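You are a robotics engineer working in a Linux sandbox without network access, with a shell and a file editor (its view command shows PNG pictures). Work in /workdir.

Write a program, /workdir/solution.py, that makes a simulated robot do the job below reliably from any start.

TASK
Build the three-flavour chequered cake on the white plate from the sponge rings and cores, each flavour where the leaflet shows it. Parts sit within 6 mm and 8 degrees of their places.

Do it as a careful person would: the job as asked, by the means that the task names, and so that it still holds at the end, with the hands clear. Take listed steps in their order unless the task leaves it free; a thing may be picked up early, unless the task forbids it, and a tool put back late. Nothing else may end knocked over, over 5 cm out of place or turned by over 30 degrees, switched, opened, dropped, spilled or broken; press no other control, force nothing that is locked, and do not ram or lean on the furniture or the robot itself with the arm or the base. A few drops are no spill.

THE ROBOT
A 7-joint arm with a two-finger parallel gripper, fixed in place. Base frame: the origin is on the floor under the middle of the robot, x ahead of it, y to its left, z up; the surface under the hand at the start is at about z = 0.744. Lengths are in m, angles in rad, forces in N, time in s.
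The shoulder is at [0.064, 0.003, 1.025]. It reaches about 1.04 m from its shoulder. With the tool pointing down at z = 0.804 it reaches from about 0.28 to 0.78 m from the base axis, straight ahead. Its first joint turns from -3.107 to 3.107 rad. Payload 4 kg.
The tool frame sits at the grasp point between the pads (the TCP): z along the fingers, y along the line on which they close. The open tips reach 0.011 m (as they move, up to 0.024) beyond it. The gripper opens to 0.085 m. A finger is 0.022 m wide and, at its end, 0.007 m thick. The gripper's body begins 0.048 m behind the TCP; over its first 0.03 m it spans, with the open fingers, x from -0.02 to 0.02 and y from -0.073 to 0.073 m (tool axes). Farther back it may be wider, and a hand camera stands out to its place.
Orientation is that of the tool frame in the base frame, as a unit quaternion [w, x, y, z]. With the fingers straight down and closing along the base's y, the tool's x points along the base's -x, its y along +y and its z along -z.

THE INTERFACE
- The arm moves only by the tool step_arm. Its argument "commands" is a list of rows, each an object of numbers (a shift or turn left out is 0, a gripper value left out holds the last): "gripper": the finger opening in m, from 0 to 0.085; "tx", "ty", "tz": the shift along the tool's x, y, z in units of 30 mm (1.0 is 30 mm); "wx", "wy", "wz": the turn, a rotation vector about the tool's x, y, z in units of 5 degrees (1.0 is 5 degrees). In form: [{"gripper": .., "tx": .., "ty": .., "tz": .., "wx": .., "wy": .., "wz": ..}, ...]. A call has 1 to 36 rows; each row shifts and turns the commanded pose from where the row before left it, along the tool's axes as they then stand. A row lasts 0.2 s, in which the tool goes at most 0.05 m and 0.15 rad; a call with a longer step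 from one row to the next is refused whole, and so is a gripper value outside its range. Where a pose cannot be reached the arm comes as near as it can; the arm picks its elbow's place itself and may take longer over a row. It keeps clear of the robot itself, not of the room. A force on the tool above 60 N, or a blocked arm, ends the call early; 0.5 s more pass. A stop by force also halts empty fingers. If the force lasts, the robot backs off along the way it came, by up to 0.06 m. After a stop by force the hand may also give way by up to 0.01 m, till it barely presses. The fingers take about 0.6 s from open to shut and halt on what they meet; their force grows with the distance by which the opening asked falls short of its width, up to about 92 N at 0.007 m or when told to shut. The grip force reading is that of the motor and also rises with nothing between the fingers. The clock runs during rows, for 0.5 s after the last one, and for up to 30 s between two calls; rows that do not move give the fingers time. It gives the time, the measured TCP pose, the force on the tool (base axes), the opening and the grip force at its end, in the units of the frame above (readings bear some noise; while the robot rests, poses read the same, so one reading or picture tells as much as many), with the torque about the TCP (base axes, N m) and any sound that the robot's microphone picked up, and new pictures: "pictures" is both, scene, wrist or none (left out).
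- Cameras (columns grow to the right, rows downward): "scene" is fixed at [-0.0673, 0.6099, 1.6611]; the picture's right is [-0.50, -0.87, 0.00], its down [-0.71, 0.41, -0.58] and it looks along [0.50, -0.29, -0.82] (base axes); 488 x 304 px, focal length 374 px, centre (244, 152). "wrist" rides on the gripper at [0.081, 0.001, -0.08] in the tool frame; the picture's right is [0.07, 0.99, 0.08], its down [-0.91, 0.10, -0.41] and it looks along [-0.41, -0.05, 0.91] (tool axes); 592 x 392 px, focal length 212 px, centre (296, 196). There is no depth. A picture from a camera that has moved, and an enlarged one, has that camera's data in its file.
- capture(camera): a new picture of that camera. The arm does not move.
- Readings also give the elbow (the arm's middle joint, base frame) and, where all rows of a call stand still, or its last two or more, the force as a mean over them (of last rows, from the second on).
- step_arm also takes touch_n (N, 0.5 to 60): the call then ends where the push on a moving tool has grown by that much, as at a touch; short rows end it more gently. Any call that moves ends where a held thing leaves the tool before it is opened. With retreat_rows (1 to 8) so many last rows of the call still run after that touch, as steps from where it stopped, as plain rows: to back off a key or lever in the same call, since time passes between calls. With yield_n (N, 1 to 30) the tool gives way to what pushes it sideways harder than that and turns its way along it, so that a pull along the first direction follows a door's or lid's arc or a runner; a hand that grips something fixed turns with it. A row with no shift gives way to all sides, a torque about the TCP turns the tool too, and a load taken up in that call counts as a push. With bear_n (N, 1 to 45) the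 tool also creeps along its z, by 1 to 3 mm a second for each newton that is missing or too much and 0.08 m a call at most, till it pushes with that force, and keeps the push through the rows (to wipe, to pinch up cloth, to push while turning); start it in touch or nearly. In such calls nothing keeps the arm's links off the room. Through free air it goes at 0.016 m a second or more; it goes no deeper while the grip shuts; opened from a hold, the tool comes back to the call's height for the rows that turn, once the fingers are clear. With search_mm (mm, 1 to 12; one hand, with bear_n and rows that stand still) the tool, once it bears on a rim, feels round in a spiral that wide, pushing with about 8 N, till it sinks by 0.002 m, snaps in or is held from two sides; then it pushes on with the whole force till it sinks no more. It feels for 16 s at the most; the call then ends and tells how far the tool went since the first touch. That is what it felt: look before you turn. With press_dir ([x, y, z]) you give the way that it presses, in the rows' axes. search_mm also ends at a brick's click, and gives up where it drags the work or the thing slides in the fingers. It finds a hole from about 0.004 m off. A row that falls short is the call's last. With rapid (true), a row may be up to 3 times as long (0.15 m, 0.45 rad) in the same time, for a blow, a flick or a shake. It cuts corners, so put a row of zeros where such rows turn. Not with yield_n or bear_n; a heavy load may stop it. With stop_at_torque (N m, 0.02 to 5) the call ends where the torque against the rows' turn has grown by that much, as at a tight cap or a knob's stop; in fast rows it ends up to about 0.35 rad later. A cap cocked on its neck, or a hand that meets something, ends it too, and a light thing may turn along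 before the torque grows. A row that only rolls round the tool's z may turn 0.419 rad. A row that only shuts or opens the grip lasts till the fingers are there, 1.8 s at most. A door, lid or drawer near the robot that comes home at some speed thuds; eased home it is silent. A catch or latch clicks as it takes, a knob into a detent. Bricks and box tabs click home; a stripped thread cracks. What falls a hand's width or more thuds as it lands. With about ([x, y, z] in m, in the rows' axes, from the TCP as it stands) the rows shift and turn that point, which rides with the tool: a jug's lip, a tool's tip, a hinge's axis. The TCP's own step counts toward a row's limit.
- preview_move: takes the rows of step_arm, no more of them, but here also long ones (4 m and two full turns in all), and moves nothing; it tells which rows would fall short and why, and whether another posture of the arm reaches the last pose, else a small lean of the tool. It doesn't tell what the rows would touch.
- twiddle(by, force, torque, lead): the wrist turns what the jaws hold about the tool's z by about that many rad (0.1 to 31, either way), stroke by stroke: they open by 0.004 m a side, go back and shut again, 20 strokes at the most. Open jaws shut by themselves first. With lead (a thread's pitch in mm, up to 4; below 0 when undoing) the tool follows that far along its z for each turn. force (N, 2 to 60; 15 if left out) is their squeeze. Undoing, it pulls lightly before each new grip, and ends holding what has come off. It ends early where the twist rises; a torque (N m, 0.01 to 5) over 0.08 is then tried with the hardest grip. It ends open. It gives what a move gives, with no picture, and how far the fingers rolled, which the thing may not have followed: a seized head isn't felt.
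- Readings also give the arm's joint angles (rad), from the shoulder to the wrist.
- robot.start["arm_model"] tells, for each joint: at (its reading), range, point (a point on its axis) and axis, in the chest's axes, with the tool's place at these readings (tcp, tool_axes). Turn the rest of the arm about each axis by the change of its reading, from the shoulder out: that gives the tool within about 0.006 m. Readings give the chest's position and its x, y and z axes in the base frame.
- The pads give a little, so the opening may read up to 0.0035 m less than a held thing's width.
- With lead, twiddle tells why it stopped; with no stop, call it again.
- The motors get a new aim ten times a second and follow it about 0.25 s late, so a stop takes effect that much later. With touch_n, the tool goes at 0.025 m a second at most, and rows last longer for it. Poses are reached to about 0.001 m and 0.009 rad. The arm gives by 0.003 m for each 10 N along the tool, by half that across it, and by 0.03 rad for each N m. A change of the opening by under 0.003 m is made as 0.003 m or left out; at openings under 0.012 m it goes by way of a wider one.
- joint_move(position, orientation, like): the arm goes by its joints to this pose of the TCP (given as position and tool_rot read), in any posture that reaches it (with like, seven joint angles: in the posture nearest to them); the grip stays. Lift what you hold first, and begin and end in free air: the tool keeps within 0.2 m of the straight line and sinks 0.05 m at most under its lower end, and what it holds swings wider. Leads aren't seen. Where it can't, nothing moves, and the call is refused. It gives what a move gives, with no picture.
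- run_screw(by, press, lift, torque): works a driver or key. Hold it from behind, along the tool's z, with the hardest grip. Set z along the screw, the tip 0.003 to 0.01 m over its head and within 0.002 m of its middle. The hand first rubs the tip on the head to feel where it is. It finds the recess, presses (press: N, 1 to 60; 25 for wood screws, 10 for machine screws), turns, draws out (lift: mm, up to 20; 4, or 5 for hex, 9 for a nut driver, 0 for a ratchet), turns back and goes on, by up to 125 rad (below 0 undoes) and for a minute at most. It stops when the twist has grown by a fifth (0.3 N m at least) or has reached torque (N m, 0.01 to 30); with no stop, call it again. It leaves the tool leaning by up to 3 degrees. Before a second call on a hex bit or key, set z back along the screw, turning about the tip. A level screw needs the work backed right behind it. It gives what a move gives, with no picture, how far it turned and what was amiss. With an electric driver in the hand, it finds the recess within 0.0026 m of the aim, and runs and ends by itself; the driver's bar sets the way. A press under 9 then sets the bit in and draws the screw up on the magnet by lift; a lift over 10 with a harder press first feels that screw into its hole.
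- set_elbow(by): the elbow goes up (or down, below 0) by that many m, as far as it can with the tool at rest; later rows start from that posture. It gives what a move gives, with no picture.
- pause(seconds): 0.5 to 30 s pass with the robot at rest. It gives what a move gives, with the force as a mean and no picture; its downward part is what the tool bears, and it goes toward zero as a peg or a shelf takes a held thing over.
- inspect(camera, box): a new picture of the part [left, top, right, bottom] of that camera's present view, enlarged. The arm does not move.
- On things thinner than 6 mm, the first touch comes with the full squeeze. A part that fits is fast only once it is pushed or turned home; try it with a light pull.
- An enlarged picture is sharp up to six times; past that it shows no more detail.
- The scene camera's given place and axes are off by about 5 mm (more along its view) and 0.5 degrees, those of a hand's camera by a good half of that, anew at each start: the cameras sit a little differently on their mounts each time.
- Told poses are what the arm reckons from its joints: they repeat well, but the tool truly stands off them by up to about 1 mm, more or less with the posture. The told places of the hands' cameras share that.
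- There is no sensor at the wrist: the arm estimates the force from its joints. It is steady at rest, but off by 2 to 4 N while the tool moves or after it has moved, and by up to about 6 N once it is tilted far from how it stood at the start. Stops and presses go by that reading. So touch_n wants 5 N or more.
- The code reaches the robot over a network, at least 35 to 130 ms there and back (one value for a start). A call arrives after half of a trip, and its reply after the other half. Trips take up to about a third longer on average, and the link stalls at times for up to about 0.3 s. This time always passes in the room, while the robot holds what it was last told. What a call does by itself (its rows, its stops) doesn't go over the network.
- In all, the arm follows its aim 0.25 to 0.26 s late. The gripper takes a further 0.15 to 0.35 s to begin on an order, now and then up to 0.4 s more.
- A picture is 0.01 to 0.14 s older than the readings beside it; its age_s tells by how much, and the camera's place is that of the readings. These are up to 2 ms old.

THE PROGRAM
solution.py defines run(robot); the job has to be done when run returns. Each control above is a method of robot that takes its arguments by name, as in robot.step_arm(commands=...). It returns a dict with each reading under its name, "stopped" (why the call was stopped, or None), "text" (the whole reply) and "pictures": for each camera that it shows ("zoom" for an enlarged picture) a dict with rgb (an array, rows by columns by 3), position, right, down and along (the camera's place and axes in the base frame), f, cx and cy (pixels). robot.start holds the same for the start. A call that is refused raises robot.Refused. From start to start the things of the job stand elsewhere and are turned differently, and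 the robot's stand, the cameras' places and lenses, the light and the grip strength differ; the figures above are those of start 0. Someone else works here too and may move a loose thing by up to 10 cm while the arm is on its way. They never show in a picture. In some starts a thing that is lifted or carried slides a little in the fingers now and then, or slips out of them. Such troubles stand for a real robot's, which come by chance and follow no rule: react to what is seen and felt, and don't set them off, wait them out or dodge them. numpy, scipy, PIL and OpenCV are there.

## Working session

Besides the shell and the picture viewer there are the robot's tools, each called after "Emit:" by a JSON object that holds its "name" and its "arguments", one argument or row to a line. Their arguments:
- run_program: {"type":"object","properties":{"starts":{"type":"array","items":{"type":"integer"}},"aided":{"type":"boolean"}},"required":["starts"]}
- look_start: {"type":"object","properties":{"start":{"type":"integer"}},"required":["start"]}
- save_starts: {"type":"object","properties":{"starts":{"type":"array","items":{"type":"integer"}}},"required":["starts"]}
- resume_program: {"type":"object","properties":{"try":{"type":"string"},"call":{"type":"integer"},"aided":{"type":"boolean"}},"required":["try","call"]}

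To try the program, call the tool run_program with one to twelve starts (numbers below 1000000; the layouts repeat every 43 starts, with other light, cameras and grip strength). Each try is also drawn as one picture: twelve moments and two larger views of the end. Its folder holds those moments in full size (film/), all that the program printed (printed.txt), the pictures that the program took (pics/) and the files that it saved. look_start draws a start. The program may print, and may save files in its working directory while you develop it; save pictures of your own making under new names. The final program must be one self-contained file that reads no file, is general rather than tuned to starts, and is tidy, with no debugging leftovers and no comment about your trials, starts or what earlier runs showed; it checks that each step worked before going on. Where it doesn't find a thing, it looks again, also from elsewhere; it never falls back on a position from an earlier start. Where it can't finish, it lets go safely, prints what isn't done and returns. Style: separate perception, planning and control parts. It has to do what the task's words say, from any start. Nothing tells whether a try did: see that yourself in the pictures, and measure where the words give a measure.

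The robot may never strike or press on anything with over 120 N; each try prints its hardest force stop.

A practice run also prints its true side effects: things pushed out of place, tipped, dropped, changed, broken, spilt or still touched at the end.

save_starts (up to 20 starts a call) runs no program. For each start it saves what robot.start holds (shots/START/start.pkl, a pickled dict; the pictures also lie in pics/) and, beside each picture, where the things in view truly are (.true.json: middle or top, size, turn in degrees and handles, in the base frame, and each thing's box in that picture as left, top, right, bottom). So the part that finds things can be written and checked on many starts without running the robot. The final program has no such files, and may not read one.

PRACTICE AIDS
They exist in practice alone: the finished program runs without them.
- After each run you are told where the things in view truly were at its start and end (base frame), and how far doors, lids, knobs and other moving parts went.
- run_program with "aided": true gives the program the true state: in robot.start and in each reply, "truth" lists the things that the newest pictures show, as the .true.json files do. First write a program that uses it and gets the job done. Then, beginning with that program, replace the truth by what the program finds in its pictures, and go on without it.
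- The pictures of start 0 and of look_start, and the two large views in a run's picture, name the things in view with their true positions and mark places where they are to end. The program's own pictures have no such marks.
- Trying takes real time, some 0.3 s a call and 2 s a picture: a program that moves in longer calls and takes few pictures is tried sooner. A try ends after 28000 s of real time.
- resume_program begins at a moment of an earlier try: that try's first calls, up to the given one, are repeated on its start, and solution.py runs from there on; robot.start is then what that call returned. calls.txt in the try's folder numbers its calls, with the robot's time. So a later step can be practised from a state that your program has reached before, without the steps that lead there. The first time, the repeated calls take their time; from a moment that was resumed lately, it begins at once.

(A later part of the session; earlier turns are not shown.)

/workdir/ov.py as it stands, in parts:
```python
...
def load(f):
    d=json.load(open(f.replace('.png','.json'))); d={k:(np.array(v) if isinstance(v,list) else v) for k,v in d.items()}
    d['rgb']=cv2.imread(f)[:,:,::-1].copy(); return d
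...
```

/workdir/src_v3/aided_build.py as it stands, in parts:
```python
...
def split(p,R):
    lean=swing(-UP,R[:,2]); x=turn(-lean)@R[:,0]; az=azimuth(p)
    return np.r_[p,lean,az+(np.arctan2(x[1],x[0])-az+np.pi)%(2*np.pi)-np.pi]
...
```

```bash
cd /workdir && cat src/[a-h]_*.py | md5sum && md5sum solution.py && ls runs | sed 's/.*start//' | sort -n | uniq | tr '\n' ' '; echo; python3 -c "print([(s,s%43) for s in range(860031,860043)])"
```

```text
aef285a37631dd1116fcdad9868ee240  -
aef285a37631dd1116fcdad9868ee240  solution.py
0 1 2 3 4 5 6 7 8 9 10 11 12 13 14 15 16 17 18 19 20 21 22 23 24 25 26 27 28 29 30 31 32 33 34 35 36 37 38 39 40 41 42 43 44 45 46 47 48 49 50 51 52 53 54 55 56 57 58 60 65 66 70 87 97 100 102 108 113 133 149 181 197 430 475 519 563 607 651 695 739 783 827 872 916 4301 4303 4306 4307 4310 4312 4315 4318 4321 4324 4329 47183 187422 188143 249235 256001 278479 417923 445999 486314 500979 509995 518585 584174 595344 611124 682737 752802 760850 826957 832054 847401 
[(860031, 31), (860032, 32), (860033, 33), (860034, 34), (860035, 35), (860036, 36), (860037, 37), (860038, 38), (860039, 39), (860040, 40), (860041, 41), (860042, 42)]
```

Emit:
{"name": "run_program", "arguments": {
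  "starts": [42,860032,860033,860034,860035,860036,860037,860038,860039,860040,860041,860042]
}}

```text
start 42: the program ran to its end; ended at 357 s after 231 calls; force stops 0; side effects: none; picture: runs/042_start42/film.png
truly, at the start (base frame, m): cake plate middle [0.6, 0.033, 0.774], turned -87.0 degrees; large lemon sponge ring middle [0.631, -0.14, 0.779], turned -8.0 degrees; small cherry sponge ring middle [0.381, 0.126, 0.779], turned -141.0 degrees; cocoa sponge core middle [0.397, 0.034, 0.779], turned -103.0 degrees; large cherry sponge ring middle [0.431, 0.324, 0.779], turned 76.0 degrees; small cocoa sponge ring middle [0.62, -0.345, 0.777], turned -169.0 degrees; lemon sponge core middle [0.487, -0.025, 0.779], turned 23.0 degrees; large cocoa sponge ring middle [0.568, 0.209, 0.779], turned 67.0 degrees; small lemon sponge ring middle [0.457, -0.152, 0.779], turned 22.0 degrees; cherry sponge core middle [0.712, -0.265, 0.779], turned 148.0 degrees; olive work board middle [0.543, 0.028, 0.758], turned -80.0 degrees
truly, at the end (base frame, m): cake plate middle [0.6, 0.033, 0.774], turned -87.0 degrees; large lemon sponge ring middle [0.599, 0.033, 0.788], turned 9.0 degrees; large cherry sponge ring middle [0.6, 0.034, 0.814], turned 39.0 degrees; large cocoa sponge ring middle [0.599, 0.033, 0.84], turned 48.0 degrees; small lemon sponge ring middle [0.599, 0.033, 0.84], turned 46.0 degrees; cherry sponge core middle [0.599, 0.033, 0.84], turned 174.0 degrees; olive work board middle [0.543, 0.028, 0.758], turned -80.0 degrees
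The cake is built.

start 860032: the program ran to its end; ended at 361 s after 231 calls; force stops 0; side effects: none; picture: runs/042_start860032/film.png
truly, at the start (base frame, m): cake plate middle [0.616, -0.023, 0.765], turned -95.0 degrees; large cocoa sponge ring middle [0.505, 0.347, 0.771], turned -105.0 degrees; small lemon sponge ring middle [0.476, -0.165, 0.771], turned -14.0 degrees; cherry sponge core middle [0.477, 0.028, 0.771], turned -97.0 degrees; large lemon sponge ring middle [0.632, 0.165, 0.771], turned -140.0 degrees; small cherry sponge ring middle [0.432, 0.145, 0.771], turned -155.0 degrees; cocoa sponge core middle [0.403, -0.295, 0.771], turned 164.0 degrees; large cherry sponge ring middle [0.628, -0.396, 0.771], turned 31.0 degrees; small cocoa sponge ring middle [0.606, -0.206, 0.771], turned 95.0 degrees; lemon sponge core middle [0.445, -0.08, 0.771], turned -26.0 degrees; olive work board middle [0.564, -0.011, 0.749], turned -96.0 degrees
truly, at the end (base frame, m): cake plate middle [0.616, -0.023, 0.765], turned -95.0 degrees; large cocoa sponge ring middle [0.616, -0.022, 0.78], turned -146.0 degrees; large lemon sponge ring middle [0.616, -0.023, 0.805], turned -158.0 degrees; large cherry sponge ring middle [0.616, -0.023, 0.831], turned 124.0 degrees; small cocoa sponge ring middle [0.616, -0.024, 0.831], turned 113.0 degrees; lemon sponge core middle [0.616, -0.023, 0.831], turned -16.0 degrees; olive work board middle [0.564, -0.011, 0.749], turned -96.0 degrees
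The cake is built.

start 860033: the program ran to its end; ended at 360 s after 231 calls; force stops 0; side effects: none; picture: runs/042_start860033/film.png
truly, at the start (base frame, m): cake plate middle [0.583, 0.1, 0.768], turned -98.0 degrees; large cocoa sponge ring middle [0.62, 0.289, 0.774], turned -54.0 degrees; small cherry sponge ring middle [0.441, -0.078, 0.774], turned 61.0 degrees; lemon sponge core middle [0.646, -0.177, 0.774], turned -120.0 degrees; large cherry sponge ring middle [0.419, 0.469, 0.77], turned 142.0 degrees; small lemon sponge ring middle [0.442, 0.295, 0.774], turned -110.0 degrees; cocoa sponge core middle [0.436, 0.149, 0.774], turned -24.0 degrees; large lemon sponge ring middle [0.603, -0.069, 0.774], turned 120.0 degrees; small cocoa sponge ring middle [0.466, -0.249, 0.774], turned 14.0 degrees; cherry sponge core middle [0.417, 0.05, 0.774], turned 174.0 degrees; olive work board middle [0.545, 0.112, 0.752], turned -89.0 degrees; cake leaflet middle [0.865, 0.006, 0.877], turned -96.0 degrees
truly, at the end (base frame, m): cake plate middle [0.583, 0.1, 0.768], turned -98.0 degrees; large cocoa sponge ring middle [0.582, 0.1, 0.783], turned -71.0 degrees; large cherry sponge ring middle [0.583, 0.1, 0.808], turned 120.0 degrees; large lemon sponge ring middle [0.583, 0.099, 0.833], turned 138.0 degrees; small cocoa sponge ring middle [0.582, 0.1, 0.833], turned 56.0 degrees; cherry sponge core middle [0.581, 0.1, 0.833], turned 175.0 degrees; olive work board middle [0.545, 0.112, 0.752], turned -89.0 degrees
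The cake is built.

start 860034: the program ran to its end; ended at 411 s after 265 calls; force stops 0; side effects: none; picture: runs/042_start860034/film.png
truly, at the start (base frame, m): cake plate middle [0.731, 0.093, 0.769], turned -71.0 degrees; large cherry sponge ring middle [0.598, 0.445, 0.775], turned 103.0 degrees; small lemon sponge ring middle [0.614, -0.129, 0.775], turned 100.0 degrees; cocoa sponge core middle [0.707, -0.241, 0.775], turned 101.0 degrees; large lemon sponge ring middle [0.777, -0.08, 0.775], turned -102.0 degrees; small cocoa sponge ring middle [0.591, -0.274, 0.771], turned 108.0 degrees; cherry sponge core middle [0.819, -0.23, 0.775], turned 49.0 degrees; large cocoa sponge ring middle [0.73, 0.294, 0.775], turned 104.0 degrees; small cherry sponge ring middle [0.566, 0.278, 0.775], turned 36.0 degrees; lemon sponge core middle [0.574, 0.098, 0.775], turned -12.0 degrees; olive work board middle [0.691, 0.1, 0.753], turned -86.0 degrees
truly, at the end (base frame, m): cake plate middle [0.701, 0.093, 0.769], turned -71.0 degrees; large cherry sponge ring middle [0.701, 0.093, 0.784], turned 81.0 degrees; large lemon sponge ring middle [0.701, 0.093, 0.81], turned -88.0 degrees; large cocoa sponge ring middle [0.7, 0.094, 0.836], turned 88.0 degrees; small cherry sponge ring middle [0.7, 0.095, 0.836], turned 15.0 degrees; lemon sponge core middle [0.7, 0.095, 0.836], turned -14.0 degrees; olive work board middle [0.691, 0.1, 0.753], turned -86.0 degrees
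Looking again: the cherry large ring does not sit in its place.
The cake is built.

start 860035: the program ran to its end; ended at 370 s after 231 calls; force stops 0; side effects: none; picture: runs/042_start860035/film.png
truly, at the start (base frame, m): cake plate middle [0.682, 0.01, 0.757], turned -94.0 degrees; large cocoa sponge ring middle [0.655, -0.21, 0.763], turned 163.0 degrees; small cherry sponge ring middle [0.52, 0.235, 0.758], turned -147.0 degrees; lemon sponge core middle [0.583, -0.333, 0.763], turned 100.0 degrees; large cherry sponge ring middle [0.63, 0.407, 0.763], turned -9.0 degrees; small lemon sponge ring middle [0.476, -0.086, 0.763], turned 40.0 degrees; cocoa sponge core middle [0.635, 0.183, 0.763], turned -68.0 degrees; large lemon sponge ring middle [0.791, 0.202, 0.763], turned -26.0 degrees; small cocoa sponge ring middle [0.404, -0.227, 0.763], turned -27.0 degrees; cherry sponge core middle [0.549, 0.07, 0.763], turned 105.0 degrees
truly, at the end (base frame, m): cake plate middle [0.682, 0.01, 0.757], turned -94.0 degrees; large cocoa sponge ring middle [0.682, 0.01, 0.772], turned -177.0 degrees; large cherry sponge ring middle [0.682, 0.01, 0.796], turned -44.0 degrees; large lemon sponge ring middle [0.682, 0.01, 0.82], turned -41.0 degrees; small cocoa sponge ring middle [0.682, 0.009, 0.82], turned 7.0 degrees; cherry sponge core middle [0.682, 0.01, 0.82], turned 102.0 degrees; olive work board middle [0.636, 0.046, 0.742], turned -107.0 degrees
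The cake is built.

start 860036: the program ran to its end; ended at 352 s after 231 calls; force stops 0; side effects: none; picture: runs/042_start860036/film.png
truly, at the start (base frame, m): cake plate middle [0.594, 0.111, 0.758], turned -89.0 degrees; large lemon sponge ring middle [0.602, -0.075, 0.763], turned -51.0 degrees; small cherry sponge ring middle [0.44, -0.04, 0.763], turned 83.0 degrees; cocoa sponge core middle [0.647, -0.242, 0.763], turned -87.0 degrees; large cherry sponge ring middle [0.472, 0.481, 0.763], turned -74.0 degrees; small cocoa sponge ring middle [0.474, 0.295, 0.763], turned -44.0 degrees; lemon sponge core middle [0.43, 0.14, 0.763], turned 36.0 degrees; large cocoa sponge ring middle [0.625, 0.305, 0.763], turned 97.0 degrees; small lemon sponge ring middle [0.552, -0.212, 0.763], turned -4.0 degrees; cherry sponge core middle [0.399, -0.153, 0.763], turned -31.0 degrees; olive work board middle [0.552, 0.112, 0.742], turned -91.0 degrees
truly, at the end (base frame, m): cake plate middle [0.594, 0.111, 0.758], turned -89.0 degrees; large lemon sponge ring middle [0.594, 0.111, 0.772], turned -31.0 degrees; large cherry sponge ring middle [0.594, 0.111, 0.796], turned -112.0 degrees; large cocoa sponge ring middle [0.594, 0.111, 0.821], turned 80.0 degrees; small lemon sponge ring middle [0.595, 0.111, 0.821], turned 32.0 degrees; cherry sponge core middle [0.594, 0.111, 0.82], turned 5.0 degrees; olive work board middle [0.552, 0.112, 0.742], turned -91.0 degrees
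The cake is built.

start 860037: the program ran to its end; ended at 432 s after 273 calls; force stops 0; side effects: none; picture: runs/042_start860037/film.png
truly, at the start (base frame, m): cake plate middle [0.658, -0.003, 0.756], turned -91.0 degrees; large cocoa sponge ring middle [0.707, 0.188, 0.762], turned 2.0 degrees; small lemon sponge ring middle [0.459, -0.111, 0.762], turned -55.0 degrees; cherry sponge core middle [0.524, 0.022, 0.762], turned -129.0 degrees; large lemon sponge ring middle [0.64, 0.335, 0.762], turned -105.0 degrees; small cherry sponge ring middle [0.5, -0.265, 0.762], turned 32.0 degrees; cocoa sponge core middle [0.488, 0.093, 0.762], turned -36.0 degrees; large cherry sponge ring middle [0.685, -0.184, 0.762], turned -60.0 degrees; small cocoa sponge ring middle [0.53, 0.212, 0.762], turned 128.0 degrees; lemon sponge core middle [0.534, -0.387, 0.754], turned 150.0 degrees; olive work board middle [0.614, 0.005, 0.74], turned -93.0 degrees
truly, at the end (base frame, m): cake plate middle [0.64, 0.068, 0.756], turned -91.0 degrees; large cocoa sponge ring middle [0.639, 0.069, 0.771], turned -17.0 degrees; large lemon sponge ring middle [0.641, 0.069, 0.797], turned -128.0 degrees; large cherry sponge ring middle [0.639, 0.068, 0.823], turned -36.0 degrees; small cocoa sponge ring middle [0.639, 0.068, 0.823], turned 111.0 degrees; lemon sponge core middle [0.639, 0.067, 0.823], turned -136.0 degrees; olive work board middle [0.614, 0.005, 0.74], turned -93.0 degrees
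Looking again: the cocoa large ring does not sit in its place.
Looking again: the cocoa core does not sit in its place.
The cake is built.

start 860038: the program ran to its end; ended at 364 s after 231 calls; force stops 0; side effects: none; picture: runs/042_start860038/film.png
truly, at the start (base frame, m): cake plate middle [0.621, -0.046, 0.764], turned -104.0 degrees; large cocoa sponge ring middle [0.658, 0.12, 0.769], turned -109.0 degrees; small cherry sponge ring middle [0.467, -0.196, 0.769], turned 67.0 degrees; lemon sponge core middle [0.447, -0.028, 0.769], turned 144.0 degrees; large cherry sponge ring middle [0.513, 0.368, 0.764], turned -142.0 degrees; small lemon sponge ring middle [0.499, 0.126, 0.769], turned 145.0 degrees; cocoa sponge core middle [0.625, -0.379, 0.769], turned 52.0 degrees; large lemon sponge ring middle [0.605, -0.228, 0.769], turned -94.0 degrees; small cocoa sponge ring middle [0.462, -0.363, 0.769], turned -17.0 degrees; cherry sponge core middle [0.486, 0.022, 0.769], turned 98.0 degrees; olive work board middle [0.568, -0.033, 0.748], turned -98.0 degrees
truly, at the end (base frame, m): cake plate middle [0.621, -0.046, 0.764], turned -104.0 degrees; large cocoa sponge ring middle [0.62, -0.047, 0.779], turned -125.0 degrees; large cherry sponge ring middle [0.621, -0.046, 0.804], turned 145.0 degrees; large lemon sponge ring middle [0.621, -0.047, 0.83], turned -75.0 degrees; small cocoa sponge ring middle [0.622, -0.047, 0.83], turned 20.0 degrees; cherry sponge core middle [0.622, -0.047, 0.83], turned 90.0 degrees; olive work board middle [0.568, -0.033, 0.748], turned -98.0 degrees
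The cake is built.

start 860039: the program ran to its end; ended at 394 s after 251 calls; force stops 0; side effects: none; picture: runs/042_start860039/film.png
truly, at the start (base frame, m): cake plate middle [0.675, 0.173, 0.773], turned -100.0 degrees; large cocoa sponge ring middle [0.74, 0.415, 0.778], turned -143.0 degrees; small lemon sponge ring middle [0.507, -0.093, 0.778], turned -55.0 degrees; cherry sponge core middle [0.523, 0.186, 0.778], turned 171.0 degrees; large lemon sponge ring middle [0.707, -0.017, 0.778], turned -6.0 degrees; small cherry sponge ring middle [0.642, -0.186, 0.778], turned 132.0 degrees; cocoa sponge core middle [0.502, 0.107, 0.778], turned 112.0 degrees; large cherry sponge ring middle [0.512, 0.502, 0.778], turned -14.0 degrees; small cocoa sponge ring middle [0.547, 0.292, 0.778], turned -132.0 degrees; lemon sponge core middle [0.82, -0.15, 0.77], turned -81.0 degrees; olive work board middle [0.643, 0.165, 0.758], turned -88.0 degrees
truly, at the end (base frame, m): cake plate middle [0.675, 0.173, 0.773], turned -100.0 degrees; large cocoa sponge ring middle [0.674, 0.173, 0.787], turned -159.0 degrees; large lemon sponge ring middle [0.676, 0.173, 0.81], turned 11.0 degrees; large cherry sponge ring middle [0.675, 0.174, 0.834], turned -46.0 degrees; small cocoa sponge ring middle [0.675, 0.174, 0.834], turned -147.0 degrees; lemon sponge core middle [0.674, 0.173, 0.834], turned -67.0 degrees; olive work board middle [0.643, 0.165, 0.758], turned -88.0 degrees
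Looking again: the lemon core needs another grip.
The cake is built.

start 860040: the program ran to its end; ended at 374 s after 231 calls; force stops 0; side effects: none; picture: runs/042_start860040/film.png
truly, at the start (base frame, m): cake plate middle [0.62, 0.186, 0.758], turned -102.0 degrees; large cherry sponge ring middle [0.582, 0.523, 0.763], turned 29.0 degrees; small lemon sponge ring middle [0.47, -0.044, 0.763], turned 64.0 degrees; cocoa sponge core middle [0.46, 0.181, 0.763], turned 137.0 degrees; large lemon sponge ring middle [0.658, 0.375, 0.763], turned -118.0 degrees; small cocoa sponge ring middle [0.504, 0.314, 0.763], turned 95.0 degrees; cherry sponge core middle [0.43, 0.433, 0.763], turned 176.0 degrees; large cocoa sponge ring middle [0.644, -0.004, 0.763], turned -100.0 degrees; small cherry sponge ring middle [0.51, -0.201, 0.763], turned -151.0 degrees; lemon sponge core middle [0.722, -0.169, 0.763], turned 51.0 degrees
truly, at the end (base frame, m): cake plate middle [0.62, 0.186, 0.758], turned -102.0 degrees; large cherry sponge ring middle [0.62, 0.186, 0.772], turned 2.0 degrees; large lemon sponge ring middle [0.621, 0.186, 0.795], turned -132.0 degrees; large cocoa sponge ring middle [0.62, 0.186, 0.819], turned -81.0 degrees; small cherry sponge ring middle [0.621, 0.185, 0.819], turned -109.0 degrees; lemon sponge core middle [0.621, 0.185, 0.818], turned 83.0 degrees; olive work board middle [0.562, 0.167, 0.743], turned -88.0 degrees
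The cake is built.

start 860041: the program ran to its end; ended at 394 s after 244 calls; force stops 0; side effects: none; picture: runs/042_start860041/film.png
truly, at the start (base frame, m): cake plate middle [0.696, 0.019, 0.769], turned -99.0 degrees; large cocoa sponge ring middle [0.76, 0.214, 0.774], turned 152.0 degrees; small lemon sponge ring middle [0.567, -0.107, 0.774], turned -96.0 degrees; cherry sponge core middle [0.53, 0.008, 0.774], turned 64.0 degrees; large lemon sponge ring middle [0.702, -0.199, 0.774], turned -14.0 degrees; small cherry sponge ring middle [0.538, 0.176, 0.774], turned -83.0 degrees; cocoa sponge core middle [0.534, -0.242, 0.774], turned 70.0 degrees; large cherry sponge ring middle [0.59, 0.361, 0.774], turned 5.0 degrees; small cocoa sponge ring middle [0.58, -0.341, 0.77], turned -58.0 degrees; lemon sponge core middle [0.566, 0.081, 0.774], turned -86.0 degrees; olive work board middle [0.665, 0.037, 0.753], turned -96.0 degrees
truly, at the end (base frame, m): cake plate middle [0.696, 0.019, 0.769], turned -99.0 degrees; large cocoa sponge ring middle [0.697, 0.02, 0.783], turned 136.0 degrees; large lemon sponge ring middle [0.696, 0.019, 0.808], turned 5.0 degrees; large cherry sponge ring middle [0.695, 0.019, 0.833], turned -28.0 degrees; small cocoa sponge ring middle [0.696, 0.02, 0.833], turned -14.0 degrees; lemon sponge core middle [0.696, 0.021, 0.833], turned -93.0 degrees; olive work board middle [0.665, 0.037, 0.753], turned -96.0 degrees
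Looking again: the cherry core is not where it was.
The cake is built.

start 860042: the program ran to its end; ended at 371 s after 235 calls; force stops 0; side effects: none; picture: runs/042_start860042/film.png
truly, at the start (base frame, m): cake plate middle [0.6, 0.033, 0.774], turned -87.0 degrees; large lemon sponge ring middle [0.631, -0.14, 0.779], turned -8.0 degrees; small cherry sponge ring middle [0.381, 0.126, 0.779], turned -141.0 degrees; cocoa sponge core middle [0.397, 0.034, 0.779], turned -103.0 degrees; large cherry sponge ring middle [0.431, 0.324, 0.779], turned 76.0 degrees; small cocoa sponge ring middle [0.62, -0.345, 0.777], turned -169.0 degrees; lemon sponge core middle [0.487, -0.025, 0.779], turned 23.0 degrees; large cocoa sponge ring middle [0.568, 0.209, 0.779], turned 67.0 degrees; small lemon sponge ring middle [0.457, -0.152, 0.779], turned 22.0 degrees; cherry sponge core middle [0.712, -0.265, 0.779], turned 148.0 degrees; olive work board middle [0.543, 0.028, 0.758], turned -80.0 degrees
truly, at the end (base frame, m): cake plate middle [0.6, 0.033, 0.774], turned -87.0 degrees; large lemon sponge ring middle [0.6, 0.033, 0.788], turned 10.0 degrees; large cherry sponge ring middle [0.6, 0.033, 0.814], turned 39.0 degrees; large cocoa sponge ring middle [0.6, 0.033, 0.84], turned 48.0 degrees; small lemon sponge ring middle [0.6, 0.033, 0.84], turned 47.0 degrees; cherry sponge core middle [0.599, 0.033, 0.84], turned 174.0 degrees; olive work board middle [0.543, 0.028, 0.758], turned -80.0 degrees
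The cake is built.
```

```bash
cd /workdir && cat fin.py; cat > allpics.py <<'E'
from PIL import Image, ImageDraw
import glob,sys
d,a,b,out=sys.argv[1],int(sys.argv[2]),int(sys.argv[3]),sys.argv[4]
f=sorted(glob.glob(f'{d}/pics/*_wrist.png'))[a:b]
n=9 if len(f)>30 else 6
W=1998//n;H=W*392//592
m=Image.new('RGB',(W*n,H*(-(-len(f)//n))))
for i,p in enumerate(f):
    im=Image.open(p).resize((W,H),Image.LANCZOS);D=ImageDraw.Draw(im);D.rectangle([0,0,24,12],fill='black');D.text((2,0),p.split('/')[-1][:3],fill='white')
    m.paste(im,((i%n)*W,(i//n)*H))
m.save(out)
E
python3 allpics.py runs/042_start860034 10 34 v/a34.png; python3 allpics.py runs/042_start860037 10 64 v/a37.png
```

```text
import cv2, glob, json, numpy as np
plates={30:(.636,-.131,.755),31:(.687,.173,.759),32:(.616,-.023,.765),33:(.583,.1,.768),34:(.731,.093,.769),35:(.682,.01,.757),36:(.57,.047,.758),37:(.658,-.003,.756),38:(.621,-.046,.764),39:(.675,.173,.773),40:(.62,.186,.758),41:(.696,.02,.769),42:None}
rows=[]
for s,p in plates.items():
    d=glob.glob('runs/04?_start%d'%s)[0]; fs=sorted(glob.glob(d+'/pics/*wrist.png')); J=[json.load(open(f[:-3]+'json')) for f in fs]
    E=np.array([j['position'] for j in J]); seats=[i for i in range(10,len(J)) if abs(np.linalg.norm(E[i]-E[i-1])-.24)<.012 and np.dot(J[i]['right'],J[i-1]['right'])>.9995]
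    if p is None: p=np.r_[(E[-1]+E[-2])[:2]/2+[.01,0],E[-1][2]-.265]
    leaf=cv2.imread(fs[int(np.argmax([j['along'][2] for j in J]))])
    g=cv2.GaussianBlur(leaf,(0,0),1); tiles=[cv2.resize(leaf[20:270,96:496],(480,300),interpolation=cv2.INTER_CUBIC)]
    cv2.putText(tiles[0],'%d (%d)'%(s,len(seats)),(4,22),0,.7,(255,0,0),2)
    for k,i in enumerate(seats[2::3]):
        j=J[i]; l=np.array([j['right'],j['down'],j['along']])@(np.add(p,[0,0,.02+.018*k])-E[i]); c=(j['cx']+j['f']*l[0]/l[2],j['cy']+j['f']*l[1]/l[2])
        t=cv2.resize(cv2.getRectSubPix(cv2.imread(fs[i]),(190,190),c),(150,150),interpolation=cv2.INTER_AREA); tiles.append(cv2.copyMakeBorder(t,75,75,0,0,cv2.BORDER_CONSTANT))
    rows.append(np.hstack(tiles)); print(s,len(seats),rows[-1].shape)
rows.append(rows[0]*0)
cv2.imwrite('v/finA.png',np.vstack([np.hstack(rows[i:i+2]) for i in (0,2,4)]))
cv2.imwrite('v/finB.png',np.vstack([np.hstack(rows[i:i+2]) for i in (6,8,10,12)]))
```

View /workdir/v/a34.png

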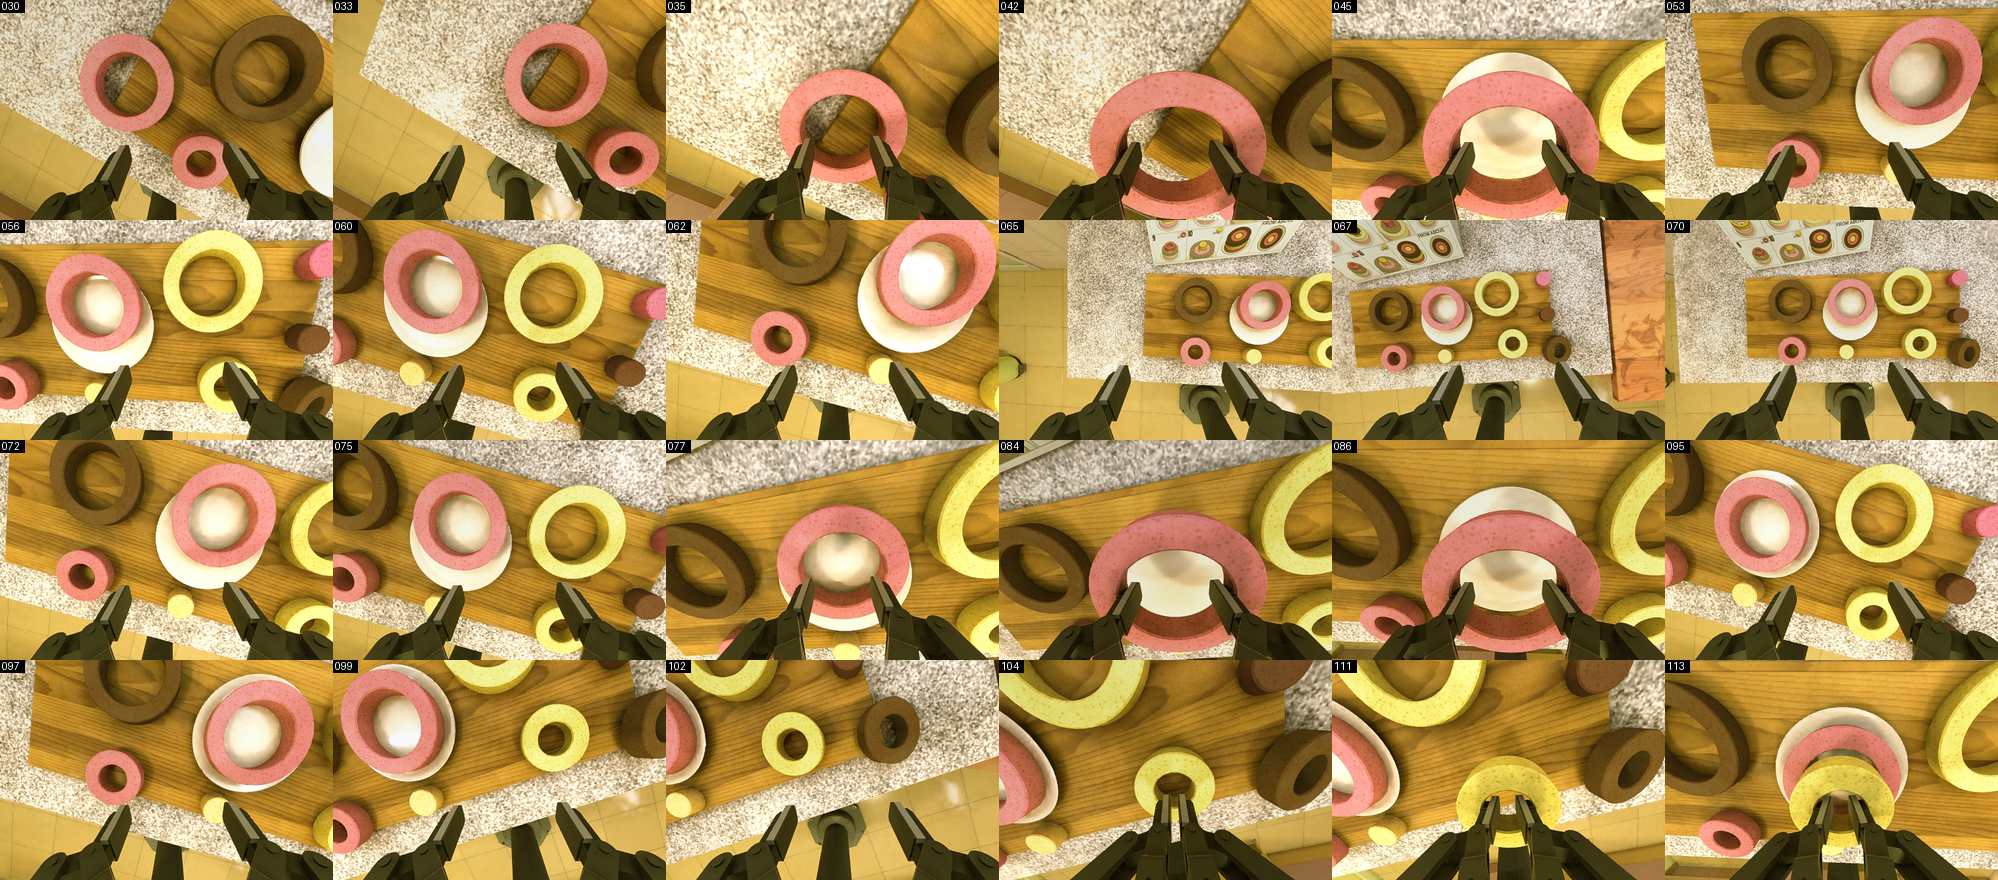

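View /workdir/v/a37.png

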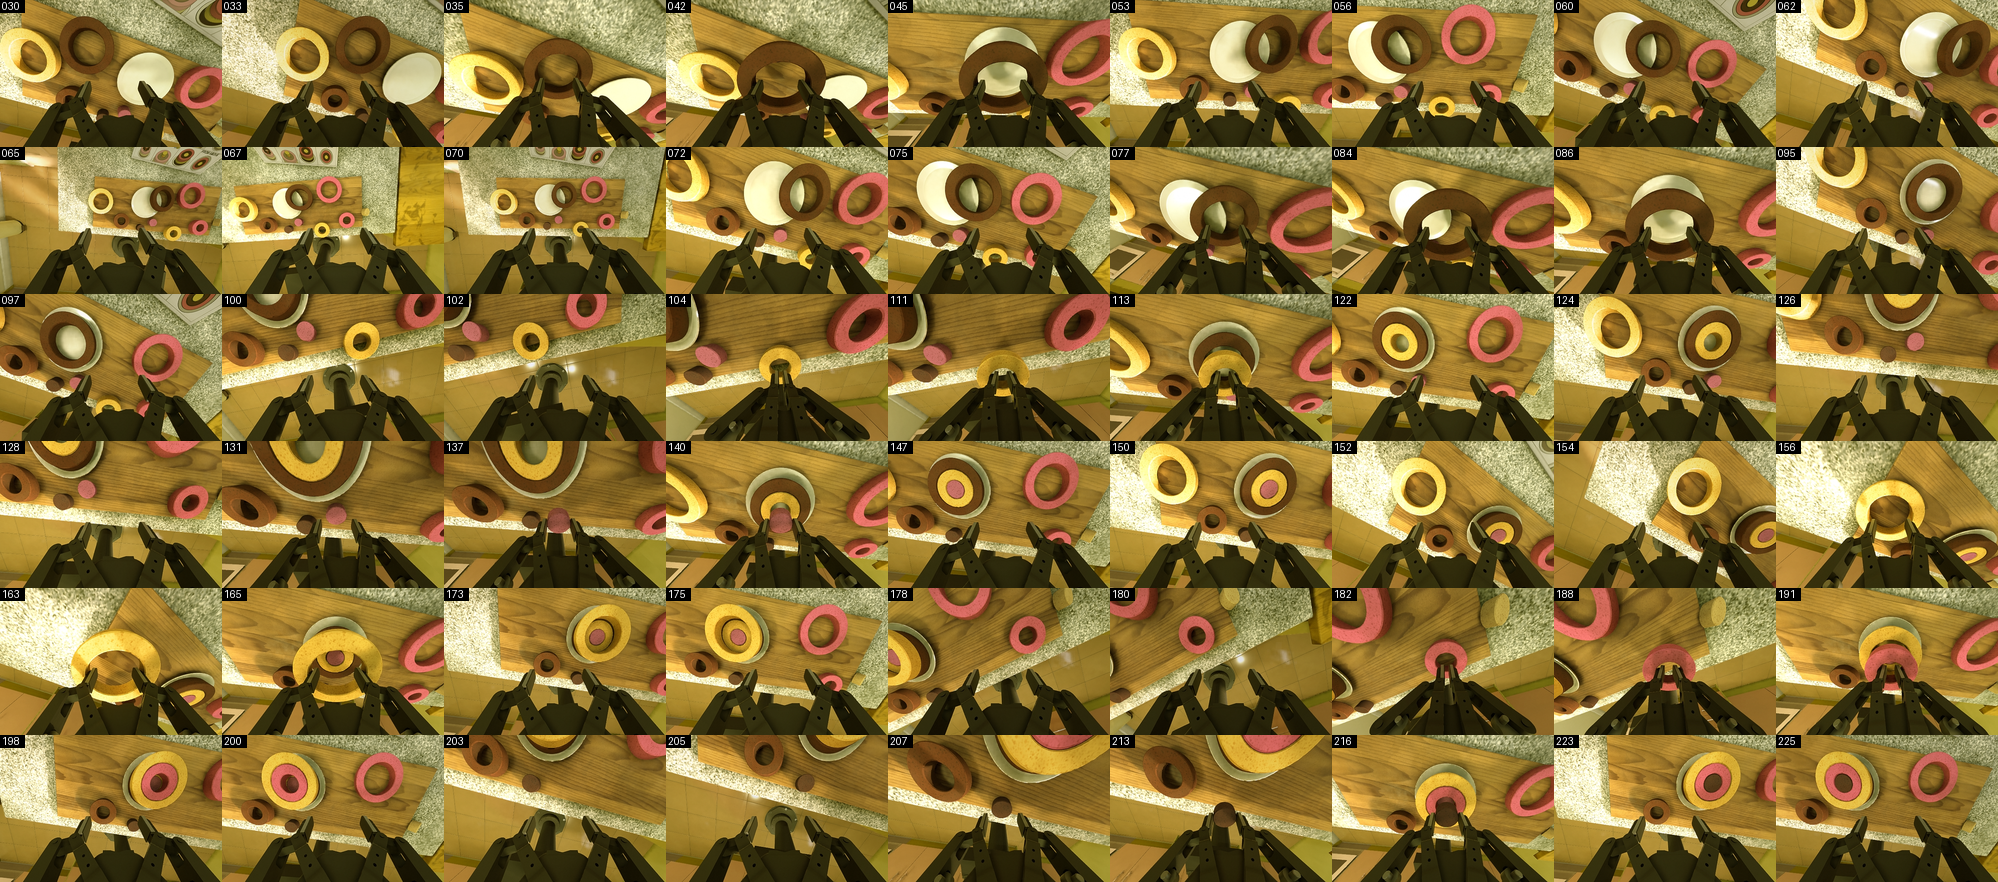

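```bash
cd /workdir && cat > fin2.py <<'E'
import cv2, glob, json, sys, numpy as np
rows=[]
for d in sorted(glob.glob('runs/%s_start*'%sys.argv[1])):
    fs=sorted(glob.glob(d+'/pics/*wrist.png')); J=[json.load(open(f[:-3]+'json')) for f in fs]
    E=np.array([j['position'] for j in J]); seats=[i for i in range(10,len(J)) if abs(np.linalg.norm(E[i]-E[i-1])-.24)<.012 and np.dot(J[i]['right'],J[i-1]['right'])>.9995]
    z=E[seats,2]; last=[i for k,i in enumerate(seats) if k==len(seats)-1 or z[k+1]>z[k]+.012][-3:]
    p=(E[seats[-1]]+E[seats[-1]-1])[:2]/2+[.01,0]
    leaf=cv2.imread(fs[int(np.argmax([j['along'][2] for j in J[:12]]))])
    tiles=[cv2.resize(leaf[20:270,116:476],(360,250),interpolation=cv2.INTER_CUBIC)]
    cv2.putText(tiles[0],d.split('start')[1],(4,22),0,.7,(255,0,0),2)
    for i in last:
        j=J[i]; l=np.array([j['right'],j['down'],j['along']])@(np.r_[p,E[i,2]-.2]-E[i]); c=(j['cx']+j['f']*l[0]/l[2],j['cy']+j['f']*l[1]/l[2])
        t=cv2.resize(cv2.getRectSubPix(cv2.imread(fs[i]),(230,230),c),(200,200),interpolation=cv2.INTER_AREA); tiles.append(cv2.copyMakeBorder(t,25,25,0,0,cv2.BORDER_CONSTANT))
    rows.append(np.hstack(tiles)); print(d,len(seats),[fs[i][-13:-10] for i in seats],rows[-1].shape)
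if len(rows)%2: rows.append(rows[0]*0)
cv2.imwrite('v/fin_%s.png'%sys.argv[1],np.vstack([np.hstack(rows[i:i+2]) for i in range(0,len(rows),2)]))
E
python3 fin2.py 042
```

```text
runs/042_start42 9 ['056', '084', '110', '136', '162', '187', '212', '237', '262'] (250, 960, 3)
runs/042_start860032 9 ['056', '084', '110', '136', '162', '187', '213', '237', '262'] (250, 960, 3)
runs/042_start860033 9 ['056', '083', '110', '136', '162', '187', '212', '237', '262'] (250, 960, 3)
runs/042_start860034 11 ['056', '062', '097', '124', '150', '175', '201', '226', '251', '276', '300'] (250, 960, 3)
runs/042_start860035 9 ['056', '084', '111', '138', '164', '189', '214', '239', '264'] (250, 960, 3)
runs/042_start860036 9 ['056', '083', '110', '136', '162', '187', '212', '237', '262'] (250, 960, 3)
runs/042_start860037 12 ['056', '062', '097', '124', '150', '175', '200', '225', '234', '259', '284', '308'] (250, 960, 3)
runs/042_start860038 9 ['056', '083', '110', '136', '162', '187', '212', '237', '262'] (250, 960, 3)
runs/042_start860039 9 ['057', '085', '111', '137', '163', '189', '214', '239', '285'] (250, 960, 3)
runs/042_start860040 9 ['058', '086', '112', '139', '164', '190', '215', '240', '265'] (250, 960, 3)
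runs/042_start860041 9 ['056', '084', '127', '153', '179', '204', '229', '254', '279'] (250, 960, 3)
runs/042_start860042 9 ['056', '084', '110', '136', '162', '192', '217', '242', '266'] (250, 960, 3)
```

View /workdir/v/fin_042.png

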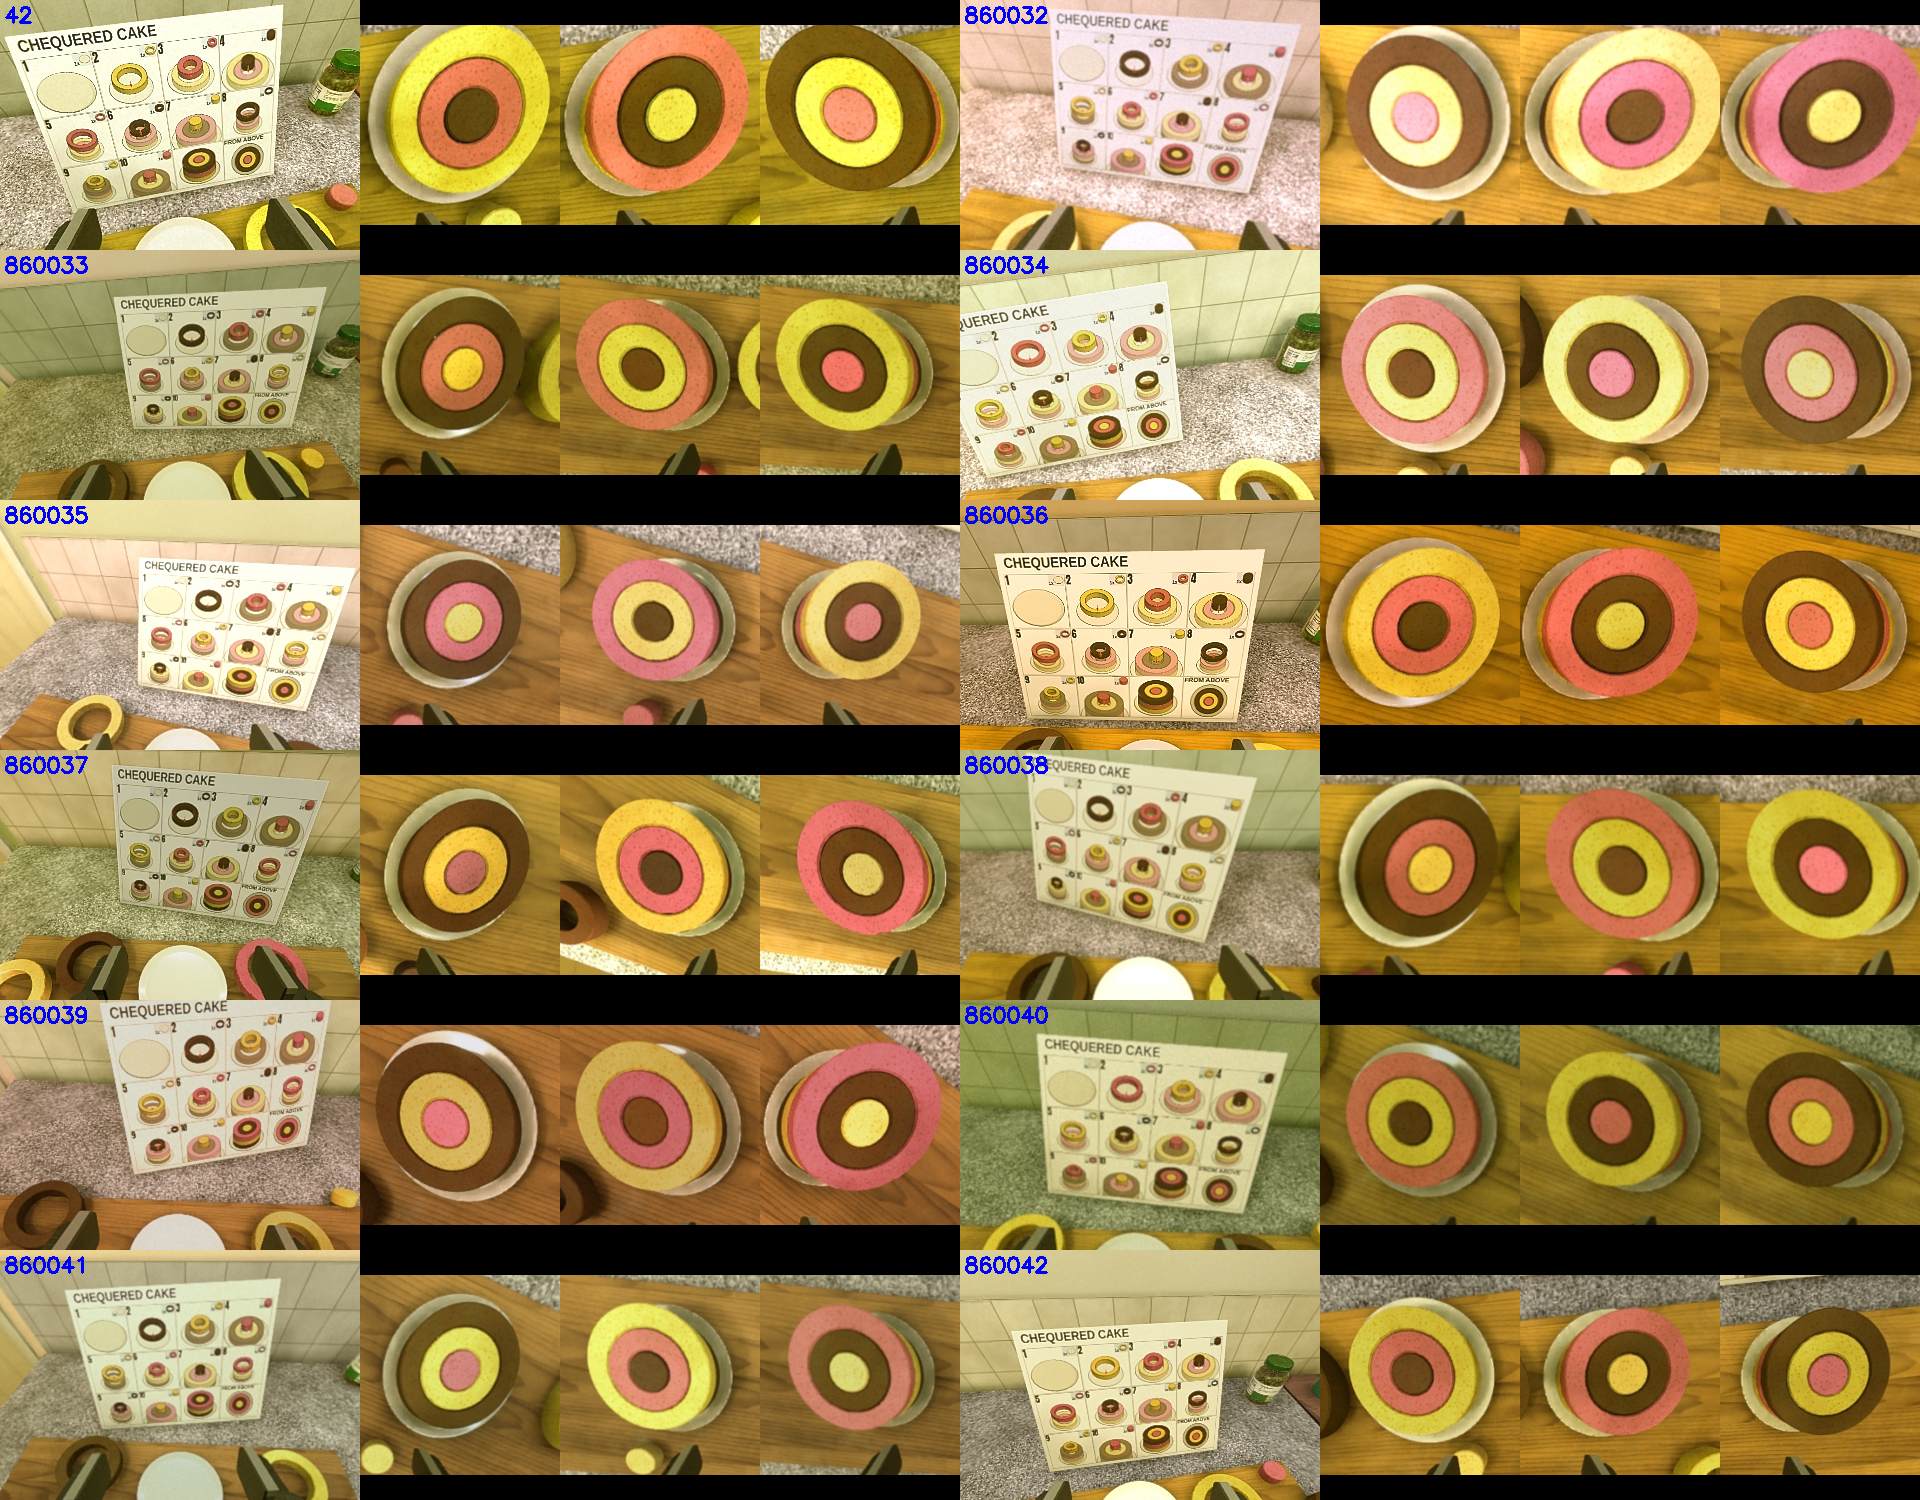

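```bash
cd /workdir && python3 - <<'E'
import json,glob,pickle,os
import numpy as np
from scipy.spatial.transform import Rotation as R
used={int(d.split('start')[1]) for d in os.listdir('runs')}
T=[];L={}
for d in glob.glob('shots/*'):
    n=int(d[6:]);s=pickle.load(open(d+'/start.pkl','rb'));p=s['pictures']['wrist']
    al=np.array(p['along'])@R.from_quat(np.roll(s['tool_rot'],-1)).as_matrix()
    for t in json.load(open(d+'/pics/000_scene.true.json'))['things']:
        if 'board' in t['name']: L[n%43]=(*t['centre'][:2],t['yaw'])
    if n not in used: T.append((n,n%43,p['f'],round(float(np.arctan(196/p['f'])-np.arctan2(-al[0],al[2])),3)))
print(sorted(T,key=lambda t:t[2])[:7]);print(sorted(T,key=lambda t:t[3])[:7])
for k in range(3): S=sorted(L.items(),key=lambda i:i[1][k]);print(S[:2],S[-2:])
E
sed -n 192,210p runs/042_start860037/calls.txt
python3 - <<'E'
import cv2,numpy as np,json
o=[]
for n in (223,225,232,234):
    import glob
    f=glob.glob(f'/workdir/runs/042_start860037/pics/{n}_wrist.png') or glob.glob(f'/workdir/runs/042_start860037/pics/{n-1}_wrist.png')
    j=json.load(open(f[0][:-3]+'json'));l=np.array([j['right'],j['down'],j['along']])@(np.array([.64,.068,.81])-j['position'])
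    o.append(cv2.resize(cv2.getRectSubPix(cv2.imread(f[0]),(100,100),(j['cx']+j['f']*l[0]/l[2],j['cy']+j['f']*l[1]/l[2])),(400,400),interpolation=cv2.INTER_CUBIC))
cv2.imwrite('/workdir/v/c37.png',np.hstack(o))
E
```

```text
[(153298, 3, 180.5, 0.329), (292802, 15, 181.1, 0.309), (347809, 25, 181.2, 0.361), (45884, 3, 181.2, 0.354), (115140, 29, 181.4, 0.444), (294818, 10, 181.4, 0.433), (235644, 4, 181.8, 0.314)]
[(471939, 14, 220.7, 0.205), (394889, 20, 213.0, 0.215), (840848, 26, 221.2, 0.216), (66929, 21, 227.1, 0.219), (678456, 2, 227.7, 0.219), (92857, 20, 215.3, 0.223), (102450, 24, 223.7, 0.224)]
[(0, (0.479, 0.286, -80.0)), (12, (0.511, 0.105, -91.0))] [(17, (0.676, -0.065, -99.0)), (2, (0.681, 0.153, -86.0))]
[(11, (0.675, -0.174, -102.0)), (4, (0.535, -0.106, -104.0))] [(28, (0.54, 0.276, -84.0)), (0, (0.479, 0.286, -80.0))]
[(3, (0.56, -0.042, -107.0)), (26, (0.625, -0.054, -106.0))] [(20, (0.55, 0.125, -80.0)), (9, (0.576, 0.223, -76.0))]
192 301.7 s capture
193 304.1 s step_arm
194 304.2 s capture
195 307.7 s step_arm
196 309.9 s step_arm
197 316.7 s step_arm
198 318.3 s step_arm
199 320.3 s step_arm
200 320.4 s capture
201 323.2 s step_arm
202 323.2 s capture
203 327.7 s step_arm
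204 327.8 s capture
205 329.8 s step_arm
206 329.9 s capture
207 332.1 s step_arm
208 332.2 s capture
209 333.4 s step_arm
210 336.0 s step_arm
```

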